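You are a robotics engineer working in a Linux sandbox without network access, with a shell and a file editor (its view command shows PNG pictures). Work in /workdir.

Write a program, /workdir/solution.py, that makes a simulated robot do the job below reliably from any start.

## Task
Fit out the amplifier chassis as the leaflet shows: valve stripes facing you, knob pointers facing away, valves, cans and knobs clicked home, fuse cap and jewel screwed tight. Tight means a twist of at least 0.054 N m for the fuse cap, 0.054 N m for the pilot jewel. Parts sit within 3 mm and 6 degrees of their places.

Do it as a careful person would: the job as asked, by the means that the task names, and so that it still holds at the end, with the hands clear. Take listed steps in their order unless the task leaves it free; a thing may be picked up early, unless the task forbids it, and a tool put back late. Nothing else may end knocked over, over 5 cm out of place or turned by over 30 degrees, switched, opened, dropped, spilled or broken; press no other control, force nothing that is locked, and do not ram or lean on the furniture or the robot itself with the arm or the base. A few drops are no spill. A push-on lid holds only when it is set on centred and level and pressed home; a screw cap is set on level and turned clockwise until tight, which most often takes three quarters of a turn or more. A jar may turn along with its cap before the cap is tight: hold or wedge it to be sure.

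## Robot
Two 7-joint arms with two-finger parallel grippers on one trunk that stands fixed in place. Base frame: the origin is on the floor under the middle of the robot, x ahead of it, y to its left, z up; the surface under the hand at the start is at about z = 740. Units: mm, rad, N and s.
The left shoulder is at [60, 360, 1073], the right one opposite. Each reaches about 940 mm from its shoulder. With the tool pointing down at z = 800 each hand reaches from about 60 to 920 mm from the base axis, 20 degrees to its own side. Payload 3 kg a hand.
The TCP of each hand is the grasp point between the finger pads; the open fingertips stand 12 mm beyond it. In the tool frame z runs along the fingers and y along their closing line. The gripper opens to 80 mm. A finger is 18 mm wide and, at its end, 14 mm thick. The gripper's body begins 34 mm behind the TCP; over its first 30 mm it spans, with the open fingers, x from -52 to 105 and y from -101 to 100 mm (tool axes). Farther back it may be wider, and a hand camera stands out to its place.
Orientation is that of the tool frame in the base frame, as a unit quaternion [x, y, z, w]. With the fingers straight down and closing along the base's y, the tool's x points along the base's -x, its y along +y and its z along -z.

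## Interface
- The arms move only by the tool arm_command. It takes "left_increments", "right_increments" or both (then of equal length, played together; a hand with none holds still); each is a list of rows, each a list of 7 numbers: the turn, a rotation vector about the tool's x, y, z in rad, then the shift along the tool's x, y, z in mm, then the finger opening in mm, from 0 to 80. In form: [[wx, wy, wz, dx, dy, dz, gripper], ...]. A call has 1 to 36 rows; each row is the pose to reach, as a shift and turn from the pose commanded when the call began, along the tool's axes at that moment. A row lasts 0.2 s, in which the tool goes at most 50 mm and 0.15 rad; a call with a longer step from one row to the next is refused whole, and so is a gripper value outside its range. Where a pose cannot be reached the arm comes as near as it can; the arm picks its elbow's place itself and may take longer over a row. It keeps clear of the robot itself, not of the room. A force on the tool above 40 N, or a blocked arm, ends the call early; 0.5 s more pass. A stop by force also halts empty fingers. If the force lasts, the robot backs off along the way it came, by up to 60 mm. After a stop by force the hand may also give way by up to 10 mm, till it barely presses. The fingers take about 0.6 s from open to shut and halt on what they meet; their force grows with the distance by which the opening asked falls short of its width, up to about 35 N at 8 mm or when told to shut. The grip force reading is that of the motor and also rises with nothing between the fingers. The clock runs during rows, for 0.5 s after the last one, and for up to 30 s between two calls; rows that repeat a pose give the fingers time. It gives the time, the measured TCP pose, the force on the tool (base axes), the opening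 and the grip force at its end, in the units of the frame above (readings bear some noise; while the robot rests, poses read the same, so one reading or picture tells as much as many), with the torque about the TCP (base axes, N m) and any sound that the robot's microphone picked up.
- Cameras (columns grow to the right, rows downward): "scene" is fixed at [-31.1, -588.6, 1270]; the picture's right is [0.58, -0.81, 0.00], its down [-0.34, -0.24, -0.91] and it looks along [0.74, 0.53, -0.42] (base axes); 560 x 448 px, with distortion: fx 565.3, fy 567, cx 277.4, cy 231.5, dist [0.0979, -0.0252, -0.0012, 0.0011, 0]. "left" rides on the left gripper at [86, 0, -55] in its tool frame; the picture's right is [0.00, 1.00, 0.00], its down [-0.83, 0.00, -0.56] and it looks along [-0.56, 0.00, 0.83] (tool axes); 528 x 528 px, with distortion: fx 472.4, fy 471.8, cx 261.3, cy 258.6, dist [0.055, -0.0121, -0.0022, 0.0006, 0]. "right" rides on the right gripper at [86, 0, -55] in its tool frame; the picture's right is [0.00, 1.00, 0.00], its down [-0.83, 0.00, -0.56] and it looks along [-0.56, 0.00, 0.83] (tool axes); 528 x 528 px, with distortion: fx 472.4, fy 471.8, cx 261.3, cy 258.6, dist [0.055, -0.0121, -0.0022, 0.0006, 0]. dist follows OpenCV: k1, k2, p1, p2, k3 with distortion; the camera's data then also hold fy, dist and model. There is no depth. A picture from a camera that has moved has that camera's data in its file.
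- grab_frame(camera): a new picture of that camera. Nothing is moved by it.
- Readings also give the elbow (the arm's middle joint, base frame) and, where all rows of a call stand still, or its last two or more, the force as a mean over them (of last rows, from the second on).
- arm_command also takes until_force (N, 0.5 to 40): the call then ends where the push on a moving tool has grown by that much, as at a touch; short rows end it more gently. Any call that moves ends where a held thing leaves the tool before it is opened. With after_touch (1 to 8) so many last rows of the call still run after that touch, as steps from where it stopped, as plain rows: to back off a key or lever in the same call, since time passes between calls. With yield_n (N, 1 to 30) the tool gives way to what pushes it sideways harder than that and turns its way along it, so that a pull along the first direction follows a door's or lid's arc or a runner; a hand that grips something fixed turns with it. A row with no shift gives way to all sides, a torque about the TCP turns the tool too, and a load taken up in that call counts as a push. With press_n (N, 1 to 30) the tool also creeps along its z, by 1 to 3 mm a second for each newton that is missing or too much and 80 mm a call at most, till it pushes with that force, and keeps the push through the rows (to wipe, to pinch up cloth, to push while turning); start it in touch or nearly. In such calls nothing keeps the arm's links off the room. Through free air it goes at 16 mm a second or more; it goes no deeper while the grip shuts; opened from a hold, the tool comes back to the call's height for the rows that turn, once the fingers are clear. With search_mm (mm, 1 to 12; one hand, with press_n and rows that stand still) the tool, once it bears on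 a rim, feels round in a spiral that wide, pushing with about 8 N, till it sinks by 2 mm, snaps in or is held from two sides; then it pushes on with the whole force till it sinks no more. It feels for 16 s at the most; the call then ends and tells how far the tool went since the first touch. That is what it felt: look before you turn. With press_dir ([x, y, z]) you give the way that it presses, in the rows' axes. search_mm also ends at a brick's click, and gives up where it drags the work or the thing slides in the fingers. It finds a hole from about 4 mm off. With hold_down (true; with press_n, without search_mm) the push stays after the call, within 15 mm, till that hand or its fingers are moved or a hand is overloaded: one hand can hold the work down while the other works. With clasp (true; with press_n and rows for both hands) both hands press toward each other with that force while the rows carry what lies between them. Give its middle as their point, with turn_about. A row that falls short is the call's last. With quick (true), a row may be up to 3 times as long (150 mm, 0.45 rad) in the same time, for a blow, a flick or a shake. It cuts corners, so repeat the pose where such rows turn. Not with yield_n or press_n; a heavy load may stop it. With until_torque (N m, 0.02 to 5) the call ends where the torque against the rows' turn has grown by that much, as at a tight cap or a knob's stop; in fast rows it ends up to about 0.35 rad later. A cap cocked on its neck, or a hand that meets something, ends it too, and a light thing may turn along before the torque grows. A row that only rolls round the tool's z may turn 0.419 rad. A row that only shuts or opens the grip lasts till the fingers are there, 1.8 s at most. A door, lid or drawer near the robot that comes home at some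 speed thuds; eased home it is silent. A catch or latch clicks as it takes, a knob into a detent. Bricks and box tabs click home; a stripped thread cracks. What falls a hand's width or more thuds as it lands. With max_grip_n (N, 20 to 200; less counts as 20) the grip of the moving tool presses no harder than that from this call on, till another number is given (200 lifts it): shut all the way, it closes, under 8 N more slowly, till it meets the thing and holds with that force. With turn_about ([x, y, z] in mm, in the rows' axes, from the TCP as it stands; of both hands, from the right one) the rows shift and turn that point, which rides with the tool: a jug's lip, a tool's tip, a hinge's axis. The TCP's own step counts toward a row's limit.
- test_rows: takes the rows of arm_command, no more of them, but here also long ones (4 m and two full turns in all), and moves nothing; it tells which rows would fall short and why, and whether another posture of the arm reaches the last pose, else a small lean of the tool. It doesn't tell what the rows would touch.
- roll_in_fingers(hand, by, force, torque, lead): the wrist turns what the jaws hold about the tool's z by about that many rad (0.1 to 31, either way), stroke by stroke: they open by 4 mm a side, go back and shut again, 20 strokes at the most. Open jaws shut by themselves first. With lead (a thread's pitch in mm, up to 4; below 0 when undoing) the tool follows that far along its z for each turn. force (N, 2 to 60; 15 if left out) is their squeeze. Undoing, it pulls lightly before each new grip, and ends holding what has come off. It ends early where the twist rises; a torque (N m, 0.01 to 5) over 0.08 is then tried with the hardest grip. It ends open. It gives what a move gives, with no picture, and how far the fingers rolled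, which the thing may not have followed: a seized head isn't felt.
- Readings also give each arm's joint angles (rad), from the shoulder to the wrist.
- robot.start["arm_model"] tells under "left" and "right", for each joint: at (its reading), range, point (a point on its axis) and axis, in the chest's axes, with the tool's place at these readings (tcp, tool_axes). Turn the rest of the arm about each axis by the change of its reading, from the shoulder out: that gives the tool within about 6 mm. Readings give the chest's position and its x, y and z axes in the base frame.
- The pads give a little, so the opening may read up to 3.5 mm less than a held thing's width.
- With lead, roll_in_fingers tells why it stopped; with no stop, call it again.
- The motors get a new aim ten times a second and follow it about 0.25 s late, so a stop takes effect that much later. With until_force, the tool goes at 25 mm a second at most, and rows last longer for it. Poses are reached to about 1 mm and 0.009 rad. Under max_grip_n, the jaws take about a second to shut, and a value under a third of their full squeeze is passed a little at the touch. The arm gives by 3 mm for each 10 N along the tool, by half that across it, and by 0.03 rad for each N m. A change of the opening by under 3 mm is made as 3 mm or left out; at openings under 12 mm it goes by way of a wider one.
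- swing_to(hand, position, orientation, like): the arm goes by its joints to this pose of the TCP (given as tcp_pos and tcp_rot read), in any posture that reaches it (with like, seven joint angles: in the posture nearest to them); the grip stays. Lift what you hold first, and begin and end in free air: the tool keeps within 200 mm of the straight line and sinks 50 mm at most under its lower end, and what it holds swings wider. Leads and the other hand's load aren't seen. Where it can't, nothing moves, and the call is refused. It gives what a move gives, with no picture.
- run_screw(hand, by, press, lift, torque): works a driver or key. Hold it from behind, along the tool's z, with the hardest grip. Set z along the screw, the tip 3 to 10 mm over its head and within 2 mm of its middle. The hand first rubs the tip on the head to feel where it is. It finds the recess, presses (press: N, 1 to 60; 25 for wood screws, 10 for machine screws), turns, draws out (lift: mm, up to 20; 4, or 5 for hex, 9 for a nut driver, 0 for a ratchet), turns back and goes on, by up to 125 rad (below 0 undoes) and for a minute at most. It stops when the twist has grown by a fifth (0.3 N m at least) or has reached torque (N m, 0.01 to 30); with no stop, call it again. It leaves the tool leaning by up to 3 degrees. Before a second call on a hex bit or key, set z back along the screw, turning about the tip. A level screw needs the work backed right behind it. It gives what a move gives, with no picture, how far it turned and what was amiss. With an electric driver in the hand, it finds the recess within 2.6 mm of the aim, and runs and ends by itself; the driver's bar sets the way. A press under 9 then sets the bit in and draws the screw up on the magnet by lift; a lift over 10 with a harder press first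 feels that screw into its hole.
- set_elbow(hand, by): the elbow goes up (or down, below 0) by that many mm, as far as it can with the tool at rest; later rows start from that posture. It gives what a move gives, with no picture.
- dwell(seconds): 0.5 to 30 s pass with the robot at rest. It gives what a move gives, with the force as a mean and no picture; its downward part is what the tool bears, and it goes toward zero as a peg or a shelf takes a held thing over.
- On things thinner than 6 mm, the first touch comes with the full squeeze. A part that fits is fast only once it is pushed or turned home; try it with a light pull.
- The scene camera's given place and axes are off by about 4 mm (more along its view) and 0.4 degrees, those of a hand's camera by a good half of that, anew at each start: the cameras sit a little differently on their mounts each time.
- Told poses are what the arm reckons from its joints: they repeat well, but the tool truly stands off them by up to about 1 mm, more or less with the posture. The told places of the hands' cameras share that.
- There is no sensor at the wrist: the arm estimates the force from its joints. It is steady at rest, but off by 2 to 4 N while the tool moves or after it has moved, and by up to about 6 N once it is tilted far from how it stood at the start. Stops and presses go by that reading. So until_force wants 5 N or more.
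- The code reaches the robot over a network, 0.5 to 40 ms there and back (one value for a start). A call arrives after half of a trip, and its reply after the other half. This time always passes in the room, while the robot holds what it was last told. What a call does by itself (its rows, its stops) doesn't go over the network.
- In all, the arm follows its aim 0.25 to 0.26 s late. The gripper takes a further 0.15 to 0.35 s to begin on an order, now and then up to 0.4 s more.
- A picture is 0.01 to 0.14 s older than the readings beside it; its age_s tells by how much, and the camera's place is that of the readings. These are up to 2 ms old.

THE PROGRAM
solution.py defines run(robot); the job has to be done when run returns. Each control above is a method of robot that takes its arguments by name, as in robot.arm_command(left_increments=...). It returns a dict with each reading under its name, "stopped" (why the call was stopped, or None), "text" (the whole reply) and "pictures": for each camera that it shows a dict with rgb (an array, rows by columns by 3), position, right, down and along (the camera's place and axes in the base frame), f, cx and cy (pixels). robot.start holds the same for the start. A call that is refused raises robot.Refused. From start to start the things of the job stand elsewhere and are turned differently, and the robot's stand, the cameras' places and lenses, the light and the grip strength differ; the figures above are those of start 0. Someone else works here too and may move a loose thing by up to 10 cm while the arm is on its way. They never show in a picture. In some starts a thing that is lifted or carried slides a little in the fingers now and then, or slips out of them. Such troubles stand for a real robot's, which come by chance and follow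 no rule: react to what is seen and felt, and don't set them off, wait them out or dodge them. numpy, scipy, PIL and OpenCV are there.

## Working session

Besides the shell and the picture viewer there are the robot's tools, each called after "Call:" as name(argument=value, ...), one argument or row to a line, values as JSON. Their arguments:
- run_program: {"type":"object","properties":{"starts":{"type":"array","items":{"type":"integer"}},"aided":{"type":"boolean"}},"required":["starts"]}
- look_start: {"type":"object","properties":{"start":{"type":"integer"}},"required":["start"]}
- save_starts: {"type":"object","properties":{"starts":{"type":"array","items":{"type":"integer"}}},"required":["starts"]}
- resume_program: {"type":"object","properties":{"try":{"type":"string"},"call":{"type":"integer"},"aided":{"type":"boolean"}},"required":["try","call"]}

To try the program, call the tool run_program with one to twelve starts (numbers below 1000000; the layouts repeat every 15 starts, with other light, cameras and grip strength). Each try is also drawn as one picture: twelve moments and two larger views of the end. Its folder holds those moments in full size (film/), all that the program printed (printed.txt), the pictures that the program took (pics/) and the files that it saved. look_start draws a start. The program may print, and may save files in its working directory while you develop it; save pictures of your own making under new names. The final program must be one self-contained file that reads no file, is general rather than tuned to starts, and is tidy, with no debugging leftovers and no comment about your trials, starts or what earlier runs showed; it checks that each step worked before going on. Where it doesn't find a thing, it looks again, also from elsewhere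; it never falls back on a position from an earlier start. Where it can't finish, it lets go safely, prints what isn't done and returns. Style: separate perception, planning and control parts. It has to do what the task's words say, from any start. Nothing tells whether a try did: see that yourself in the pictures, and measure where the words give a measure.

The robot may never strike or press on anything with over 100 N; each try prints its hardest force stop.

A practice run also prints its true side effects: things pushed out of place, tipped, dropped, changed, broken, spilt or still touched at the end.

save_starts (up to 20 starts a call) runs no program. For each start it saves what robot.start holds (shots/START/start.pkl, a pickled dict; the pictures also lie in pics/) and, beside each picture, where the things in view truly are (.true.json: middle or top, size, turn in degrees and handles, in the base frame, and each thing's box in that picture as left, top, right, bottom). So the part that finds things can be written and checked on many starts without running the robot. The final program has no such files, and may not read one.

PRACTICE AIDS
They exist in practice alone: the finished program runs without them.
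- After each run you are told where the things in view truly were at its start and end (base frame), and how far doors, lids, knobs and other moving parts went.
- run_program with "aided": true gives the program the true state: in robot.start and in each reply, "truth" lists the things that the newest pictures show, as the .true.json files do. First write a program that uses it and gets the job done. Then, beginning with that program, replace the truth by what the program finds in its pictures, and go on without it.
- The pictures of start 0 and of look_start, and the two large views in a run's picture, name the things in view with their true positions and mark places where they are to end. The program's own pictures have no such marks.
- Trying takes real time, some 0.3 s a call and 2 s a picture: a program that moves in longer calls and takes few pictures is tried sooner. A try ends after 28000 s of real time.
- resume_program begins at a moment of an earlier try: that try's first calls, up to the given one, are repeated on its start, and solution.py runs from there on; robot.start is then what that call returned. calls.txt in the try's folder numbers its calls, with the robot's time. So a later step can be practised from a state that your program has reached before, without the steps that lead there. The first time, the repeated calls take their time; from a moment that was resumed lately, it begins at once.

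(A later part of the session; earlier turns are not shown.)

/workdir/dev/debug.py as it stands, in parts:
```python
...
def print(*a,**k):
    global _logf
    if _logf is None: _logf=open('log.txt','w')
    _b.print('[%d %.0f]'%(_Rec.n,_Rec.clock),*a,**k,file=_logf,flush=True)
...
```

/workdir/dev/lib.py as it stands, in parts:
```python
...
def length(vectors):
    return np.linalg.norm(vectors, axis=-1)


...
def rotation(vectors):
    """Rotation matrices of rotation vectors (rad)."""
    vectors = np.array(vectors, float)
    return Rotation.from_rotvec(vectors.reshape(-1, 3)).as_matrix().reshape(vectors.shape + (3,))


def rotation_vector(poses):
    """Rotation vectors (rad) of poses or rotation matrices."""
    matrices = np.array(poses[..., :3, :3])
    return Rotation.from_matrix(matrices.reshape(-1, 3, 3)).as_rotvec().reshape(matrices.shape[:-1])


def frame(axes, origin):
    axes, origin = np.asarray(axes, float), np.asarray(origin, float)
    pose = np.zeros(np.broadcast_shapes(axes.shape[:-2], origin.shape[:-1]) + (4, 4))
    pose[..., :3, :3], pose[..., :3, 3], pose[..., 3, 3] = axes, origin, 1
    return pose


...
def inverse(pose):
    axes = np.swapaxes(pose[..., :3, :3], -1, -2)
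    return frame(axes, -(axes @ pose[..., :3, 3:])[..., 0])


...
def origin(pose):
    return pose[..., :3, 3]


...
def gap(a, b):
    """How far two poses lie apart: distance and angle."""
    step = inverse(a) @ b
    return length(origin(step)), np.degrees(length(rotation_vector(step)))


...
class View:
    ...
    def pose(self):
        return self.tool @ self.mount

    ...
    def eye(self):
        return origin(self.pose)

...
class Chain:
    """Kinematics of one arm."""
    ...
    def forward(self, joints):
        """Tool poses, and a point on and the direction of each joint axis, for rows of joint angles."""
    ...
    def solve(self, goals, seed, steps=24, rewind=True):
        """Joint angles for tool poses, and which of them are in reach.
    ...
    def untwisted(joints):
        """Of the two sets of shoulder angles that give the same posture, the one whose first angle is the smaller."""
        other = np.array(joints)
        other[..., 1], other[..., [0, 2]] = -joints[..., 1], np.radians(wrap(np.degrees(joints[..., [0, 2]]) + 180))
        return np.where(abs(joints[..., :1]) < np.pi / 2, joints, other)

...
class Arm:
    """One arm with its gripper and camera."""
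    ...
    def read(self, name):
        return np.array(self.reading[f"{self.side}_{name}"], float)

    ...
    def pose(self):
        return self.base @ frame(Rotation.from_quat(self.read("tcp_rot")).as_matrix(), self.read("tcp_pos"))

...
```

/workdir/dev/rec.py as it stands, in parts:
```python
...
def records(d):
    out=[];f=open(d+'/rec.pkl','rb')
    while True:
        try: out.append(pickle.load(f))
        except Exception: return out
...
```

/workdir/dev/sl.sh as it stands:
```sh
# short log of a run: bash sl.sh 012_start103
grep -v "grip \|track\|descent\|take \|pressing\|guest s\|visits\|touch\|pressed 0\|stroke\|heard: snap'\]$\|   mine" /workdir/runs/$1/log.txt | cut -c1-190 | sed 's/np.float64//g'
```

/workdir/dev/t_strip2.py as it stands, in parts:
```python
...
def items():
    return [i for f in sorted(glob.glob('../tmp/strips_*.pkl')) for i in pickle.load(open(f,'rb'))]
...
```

```bash
cd /workdir/dev; export OMP_NUM_THREADS=1; cat > t_ik.py <<'E'
from state import *
np.set_printoptions(precision=2,suppress=True,linewidth=200)
def moves(run):
    R=records('/workdir/runs/'+run); r=types.SimpleNamespace(start=R[0][2]); arms={s:Arm(r,s) for s in ('left','right')}; out=[]
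    for name,kw,d in R[1:]:
        if 'refused' in d or name!='arm_command': continue
        for s,a in arms.items():
            if s+'_increments' in kw:
                rows=np.array(kw[s+'_increments']); poses=a.pose@frame(rotation(rows[:,:3]),rows[:,3:6]); j0=a.read('joint angles'); p0=a.pose
                a.reading=d
                if gap(p0,a.pose)[0]>100 and gap(poses[-1],a.pose)[0]<3: out.append((a.chain,p0,poses,j0,a.read('joint angles'),s))
            a.reading=d
    return out
def trackik(ch,poses,j,pol,W=np.ones(7)):
    j=j[None].copy()
    for g in poses:
        for it in range(4):
            t,p,ax=ch.forward(j)
            e=np.r_[(origin(g)-origin(t[0]))/300,rotation_vector(g@inverse(t[0]))]
            J=np.concatenate([np.cross(ax[0],origin(t[0])-p[0])/300,ax[0]],1)
            rel=pol(j[0])*(it<2)
            Jw=J*W[:,None]
            j=j+rel+Jw@np.linalg.solve(J.T@Jw+1e-3*np.eye(6),e-J.T@rel)
    return j[0]
if __name__=='__main__':
    M=[m for r in ('012_start102','012_start103','012_start108') for m in moves(r)][::3]; print(len(M))
    ch=M[0][0]; print(ch.low,ch.high,ch.home)
    def elbow(ch,j): return ch.forward(j[None])[1][0,3]
    def test(name,pol,W=np.ones(7)):
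        E=[];D=[]
        for ch,p0,poses,j0,j1,s in M:
            j=trackik(ch,poses,j0,pol,W); E.append(length(elbow(ch,j)-elbow(ch,j1))); D.append(abs(Chain.untwisted(j)-Chain.untwisted(j1))[3:].max())
        print(name,'elbow err pct',np.percentile(E,[25,50,75,90,98]),'wrist',np.percentile(D,[50,75,90,98]))
    test('minnorm',lambda j:0*j)
    mid=(ch.low+ch.high)/2
    for k in (0.02,0.1,0.3):
        test('home %g'%k,lambda j:k*(np.array([0,0,0,2.1,0,1.1,0])-j))
        test('mid %g'%k,lambda j:k*(mid-j))
    for m in M[:25]: print(m[5][0],len(m[2]),m[3],m[4],trackik(m[0],m[2],m[3],lambda j:0*j))
E
python3 t_ik.py
```

```text
75
[-2.71 -1.58 -2.71  0.7  -2.71 -0.46 -3.55] [2.71 1.58 2.71 2.99 2.71 3.   1.98] [ 0.09 -0.14  0.06  2.11  0.01  1.17  0.14]
minnorm elbow err pct [ 1.08  2.6   3.62  6.34 10.56] wrist [0.01 0.01 0.02 0.06]
home 0.02 elbow err pct [ 3.39 12.4  31.93 67.58 92.98] wrist [0.08 0.16 0.25 0.37]
mid 0.02 elbow err pct [ 5.69 15.91 29.82 64.45 92.38] wrist [0.06 0.17 0.24 0.34]
home 0.1 elbow err pct [  5.77  25.81  66.74 116.41 191.47] wrist [0.14 0.32 0.51 0.62]
mid 0.1 elbow err pct [ 10.51  29.59  67.04  99.4  193.88] wrist [0.12 0.34 0.49 0.6 ]
home 0.3 elbow err pct [  7.31  35.89  73.72 143.64 207.1 ] wrist [0.16 0.37 0.53 0.69]
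mid 0.3 elbow err pct [ 12.45  31.65  73.79 120.71 206.36] wrist [0.14 0.36 0.54 0.65]
l 9 [ 0.09 -0.14  0.06  2.11  0.01  1.17  0.14] [-0.2  -0.53 -0.34  2.63 -0.2   1.03 -0.4 ] [-0.2  -0.53 -0.34  2.63 -0.2   1.03 -0.39]
r 12 [ 0.23  0.34  0.3   1.98 -0.23  0.61  0.33] [0.02 0.27 0.23 1.83 0.46 1.4  0.88] [0.02 0.27 0.23 1.84 0.45 1.39 0.87]
r 14 [-0.17  0.8   0.01  1.03  0.59  1.45  1.29] [-0.22 -0.64 -0.14  2.73 -0.09  1.05 -0.29] [-0.2  -0.64 -0.15  2.72 -0.1   1.05 -0.27]
l 12 [ 0.2   0.36  0.35  1.95 -0.27  0.62  0.37] [0.01 0.3  0.3  1.81 0.45 1.36 0.93] [0.   0.3  0.31 1.81 0.44 1.36 0.93]
l 4 [-0.28  0.43  0.08  1.62  0.58  1.28  1.14] [-0.17  0.83  0.11  1.    0.52  1.41  1.36] [-0.17  0.83  0.11  1.    0.52  1.41  1.37]
l 28 [ 0.3   0.86  0.17  1.12 -0.14  1.18  0.47] [-0.53  1.19  0.79  1.13 -0.34  0.84 -3.01] [-0.53  1.19  0.81  1.13 -0.36  0.84 -3.  ]
l 16 [-1.39 -0.69  0.77  2.6   0.51  1.14 -0.98] [-0.42  0.5   0.9   2.14  0.76  0.5  -1.86] [-0.45  0.51  0.92  2.15  0.75  0.49 -1.85]
l 15 [-0.48  0.49  0.99  2.21  0.89  0.34 -1.96] [-1.24 -0.62  0.64  2.62  0.41  1.09 -0.9 ] [-1.26 -0.63  0.66  2.61  0.42  1.1  -0.9 ]
l 13 [-1.24 -0.62  0.64  2.62  0.41  1.08 -0.9 ] [-0.55  0.82  0.66  1.65 -0.81  0.7  -1.01] [-0.58  0.84  0.71  1.64 -0.86  0.72 -0.98]
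l 17 [-0.65  0.98  1.02  1.97  0.96  0.86  0.29] [-1.23 -0.63  0.63  2.62  0.4   1.09 -0.89] [-1.26 -0.63  0.66  2.61  0.42  1.09 -0.91]
l 16 [-1.23 -0.62  0.63  2.62  0.4   1.09 -0.89] [-0.13  1.02  0.42  1.05 -0.32  1.34  1.88] [-0.16  1.03  0.48  1.05 -0.36  1.34  1.9 ]
r 12 [ 0.17 -0.72 -0.5   2.72 -0.36  1.11 -0.05] [ 1.07  0.32 -0.78  2.11  1.28  1.01 -1.43] [ 1.12  0.33 -0.83  2.11  1.31  1.02 -1.44]
r 20 [ 1.    0.3  -0.69  2.11  1.27  0.98 -2.67] [-0.01 -0.67 -0.34  2.72 -0.23  1.08 -0.17] [ 0.01 -0.67 -0.36  2.72 -0.25  1.08 -0.15]
r 21 [ 0.43  0.33 -0.    2.07  1.19  0.77  1.07] [ 0.43  0.78 -0.12  1.29  0.09  1.07 -0.35] [ 0.42  0.78 -0.11  1.29  0.09  1.07 -0.35]
l 16 [-2.6   0.92  2.17  2.57 -0.74  1.3   0.07] [-0.68  0.74  1.26  2.06 -0.44  0.62 -0.83] [-0.66  0.72  1.24  2.06 -0.39  0.61 -0.86]
l 11 [ 0.34  0.93  0.45  1.1  -0.37  1.19  0.73] [-0.14  0.66  0.39  1.66 -0.32  0.87  0.38] [-0.16  0.67  0.41  1.66 -0.33  0.87  0.39]
l 16 [-0.49  0.7   0.62  1.86 -0.04  0.71 -0.18] [-0.62  1.17  1.09  1.96  1.12  0.69  0.05] [-0.63  1.18  1.1   1.96  1.11  0.68  0.05]
l 18 [-1.35 -0.68  0.74  2.61  0.49  1.12 -0.96] [-0.51  0.68  0.81  2.11  1.5   1.08 -2.13] [-0.52  0.69  0.82  2.11  1.5   1.07 -2.13]
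l 15 [-0.13  0.38  0.61  2.11  0.94  0.6  -1.93] [-0.85 -0.52  0.28  2.62  0.16  1.03 -0.7 ] [-0.86 -0.52  0.29  2.62  0.17  1.03 -0.7 ]
r 22 [-0.32 -0.64 -0.04  2.72 -0.03  1.05 -0.34] [ 0.53  0.27 -0.17  2.11  1.19  0.86 -2.98] [ 0.56  0.27 -0.21  2.11  1.21  0.87 -2.99]
r 20 [0.29 0.27 0.02 2.36 2.07 1.02 0.65] [-0.17 -0.64 -0.19  2.72 -0.12  1.06 -0.26] [-0.19 -0.64 -0.17  2.72 -0.11  1.06 -0.27]
r 18 [ 0.43  0.36 -0.04  2.25  2.13  0.99 -0.03] [ 0.84  0.86 -0.41  1.27  0.36  1.1   0.39] [ 0.84  0.86 -0.41  1.28  0.35  1.09  0.4 ]
r 13 [ 0.32  0.98 -0.48  1.22  0.71  1.2   0.91] [ 0.53  0.58 -0.23  1.79  1.13  1.27  0.8 ] [ 0.52  0.58 -0.22  1.8   1.13  1.26  0.8 ]
l 15 [ 0.65  0.33 -0.08  2.13  1.92  0.47 -2.3 ] [ 0.74  0.53 -0.43  1.65  0.24  1.02 -0.48] [ 0.75  0.53 -0.45  1.65  0.26  1.02 -0.48]
l 18 [ 0.21 -0.68 -0.71  2.61 -0.48  1.13 -0.15] [ 0.83  0.53 -0.6   1.76  1.1   1.36 -2.06] [ 0.86  0.54 -0.64  1.75  1.12  1.38 -2.06]
```

```bash
cd /workdir/dev; grep -H ">>" ../runs/012_start1*/log.txt | grep -v "heard: snap'\]$" | sed 's/..\/runs\/012_start//; s/\/log.txt//' | cut -c1-230; echo; for s in 101 102 105 111; do echo == $s; bash sl.sh 012_start$s | grep -v "SEATED\|=====\|PICK\|chassis \|loose" | uniq -c -f2| cut -c1-150; done
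```

```text
101:[376 851]    >> arm_command ['right hand out of reach, approached as far as the arm can: row 5 (row 5: the arm would meet the other arm; short by 4.0 mm and 0.0 rad)']
101:[474 1083]    >> arm_command ['right hand out of reach, approached as far as the arm can: row 8 (row 8: joint 1 at its end (1 is at the shoulder); short by 8.0 mm and 0.122 rad)']
101:[575 1291]    >> arm_command ['stopped in row 6 (left hand): the held thing left the tool; the commanded pose is now the measured one']
103:[162 357]    >> arm_command ['right hand out of reach, approached as far as the arm can: row 36 (row 36: the arm would meet the other arm; short by 8.0 mm and 0.087 rad)']
103:[163 359]    >> arm_command ['right hand out of reach, approached as far as the arm can: row 1 (row 1: the arm would meet the other arm; short by 18.0 mm and 0.087 rad)']
103:[164 360]    >> arm_command ['right hand out of reach, approached as far as the arm can: row 1 (row 1: the arm would meet the other arm; short by 27.0 mm and 0.122 rad)']
103:[165 361]    >> arm_command ['right hand out of reach, approached as far as the arm can: row 1 (row 1: the arm would meet the other arm; short by 27.0 mm and 0.122 rad)']
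105:[793 1737]    >> arm_command ['heard: pop']
106:[145 311]    >> arm_command ['right hand out of reach, approached as far as the arm can: row 27 (row 27: the arm would meet the other arm; short by 0.0 mm and 0.087 rad)']
108:[97 207]    >> arm_command ['right hand out of reach, approached as far as the arm can: row 10 (row 10: the arm would meet the other arm; short by 5.0 mm and 0.122 rad)']
108:[409 882]    >> arm_command ['left hand out of reach, approached as far as the arm can: row 11 (row 11: the arm would meet the other arm; short by 9.0 mm and 0.122 rad)']
111:[920 1908]    >> arm_command ['heard: pop']

== 101
      1 [234 514] pressed 2.5 to -0.5 ['heard: snap'] [-1.5 -0.8 12.8]
      1 [289 639] DRAG ('left', array([-131.8,  169.3,   -7.6]), array([-119.9,  187.7,   -7.6]))
      1 [333 757] rectifier valve at (-10, -56): the rectifier valve has slid in the fingers
      1 [376 851]    >> arm_command ['right hand out of reach, approached as far as the arm can: row 5 (row 5: the arm would meet the other arm; short
      4 [376 851] rectifier valve at (-10, -56): the jaws did not shut on the rectifier valve
      1 [434 995] rectifier valve at (-10, -56): the rectifier valve has been moved
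      1 [474 1083]    >> arm_command ['right hand out of reach, approached as far as the arm can: row 8 (row 8: joint 1 at its end (1 is at the should
      1 [474 1083] travel short right [202. 175.] [-0.29, 1.37, 1.54, 1.62, -1.54, 1.61, 0.49]
      1 [474 1083] detour right
      1 [524 1186] pressed 2.5 to 3.3 [] [ 2.7  0.1 11.2]
      1 [530 1198] pressed 5 to -0.3 [] [ 3.1 -0.3  9. ]
      1 [531 1200] preamp valve at (-10, 140): the preamp valve at (-10, 140) did not click
      1 [575 1291]    >> arm_command ['stopped in row 6 (left hand): the held thing left the tool; the commanded pose is now the measured one']
      1 [575 1291] preamp valve at (-10, 60): the preamp valve left the left hand
      1 [1017 2129] pointer knob at (-72, 155): the pointer knob has been moved
      1 [1017 2129] GAVE UP pointer knob at (-72, 155)
      1 [1018 2136] Not done: pointer knob at (-72, 155), pointer knob at (-72, 97), pointer knob at (-72, 39), pointer knob at (-72, -19)
      1 [1018 2136] real 5317 cpu 243
== 102
      1 [345 766] pressed 2.5 to 0.1 ['heard: snap'] [-0.5 -0.  11.1]
      1 [962 1899] All parts are fitted.
      1 [962 1899] real 4678 cpu 178
== 105
      1 [308 707] pressed 2.5 to 1.3 ['heard: snap'] [-4.4  1.8  8.1]
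      1 [315 723] DRAG ('left', array([187.5, 244.8,  -9.5]), array([179.4, 270.6,  -9.5]))
      1 [326 782] DRAG ('left', array([188.4, 253.6, -10.3]), array([194.5, 287.4, -10.3]))
      1 [337 829] DRAG ('left', array([193.3, 269.1,  -9.7]), array([200.2, 302.8,  -9.7]))
      1 [793 1737]    >> arm_command ['heard: pop']
      1 [793 1737] pointer knob at (-72, 97): the pointer knob at (-72, 97) did not sit right
      1 [877 1897] All parts are fitted.
      1 [877 1897] real 4612 cpu 243
== 111
      1 [170 369] DRAG ('left', array([-16.2, 218.2,  -8.6]), array([-96.2, 216. ,  -8.6]))
      4 [229 559] meet: the left arm has no way to go
      3 [271 651] power valve at (62, -84): the left arm has no way to go
      9 [272 661] meet: the left arm has no way to go
      1 [325 805] meet: the right arm has no way to go
      1 [620 1360] DRAG ('right', array([  91.5, -421.9,  -33.3]), array([  58.9, -420. ,  -33.3]))
      1 [920 1908]    >> arm_command ['heard: pop']
      1 [920 1908] pointer knob at (-72, 155): the pointer knob at (-72, 155) did not sit right
      1 [920 1908] GAVE UP pointer knob at (-72, 155)
      1 [930 1928] Not done: pointer knob at (-72, 155), pointer knob at (-72, 97), pointer knob at (-72, 39), pointer knob at (-72, -19)
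      1 [930 1928] real 4728 cpu 224
```

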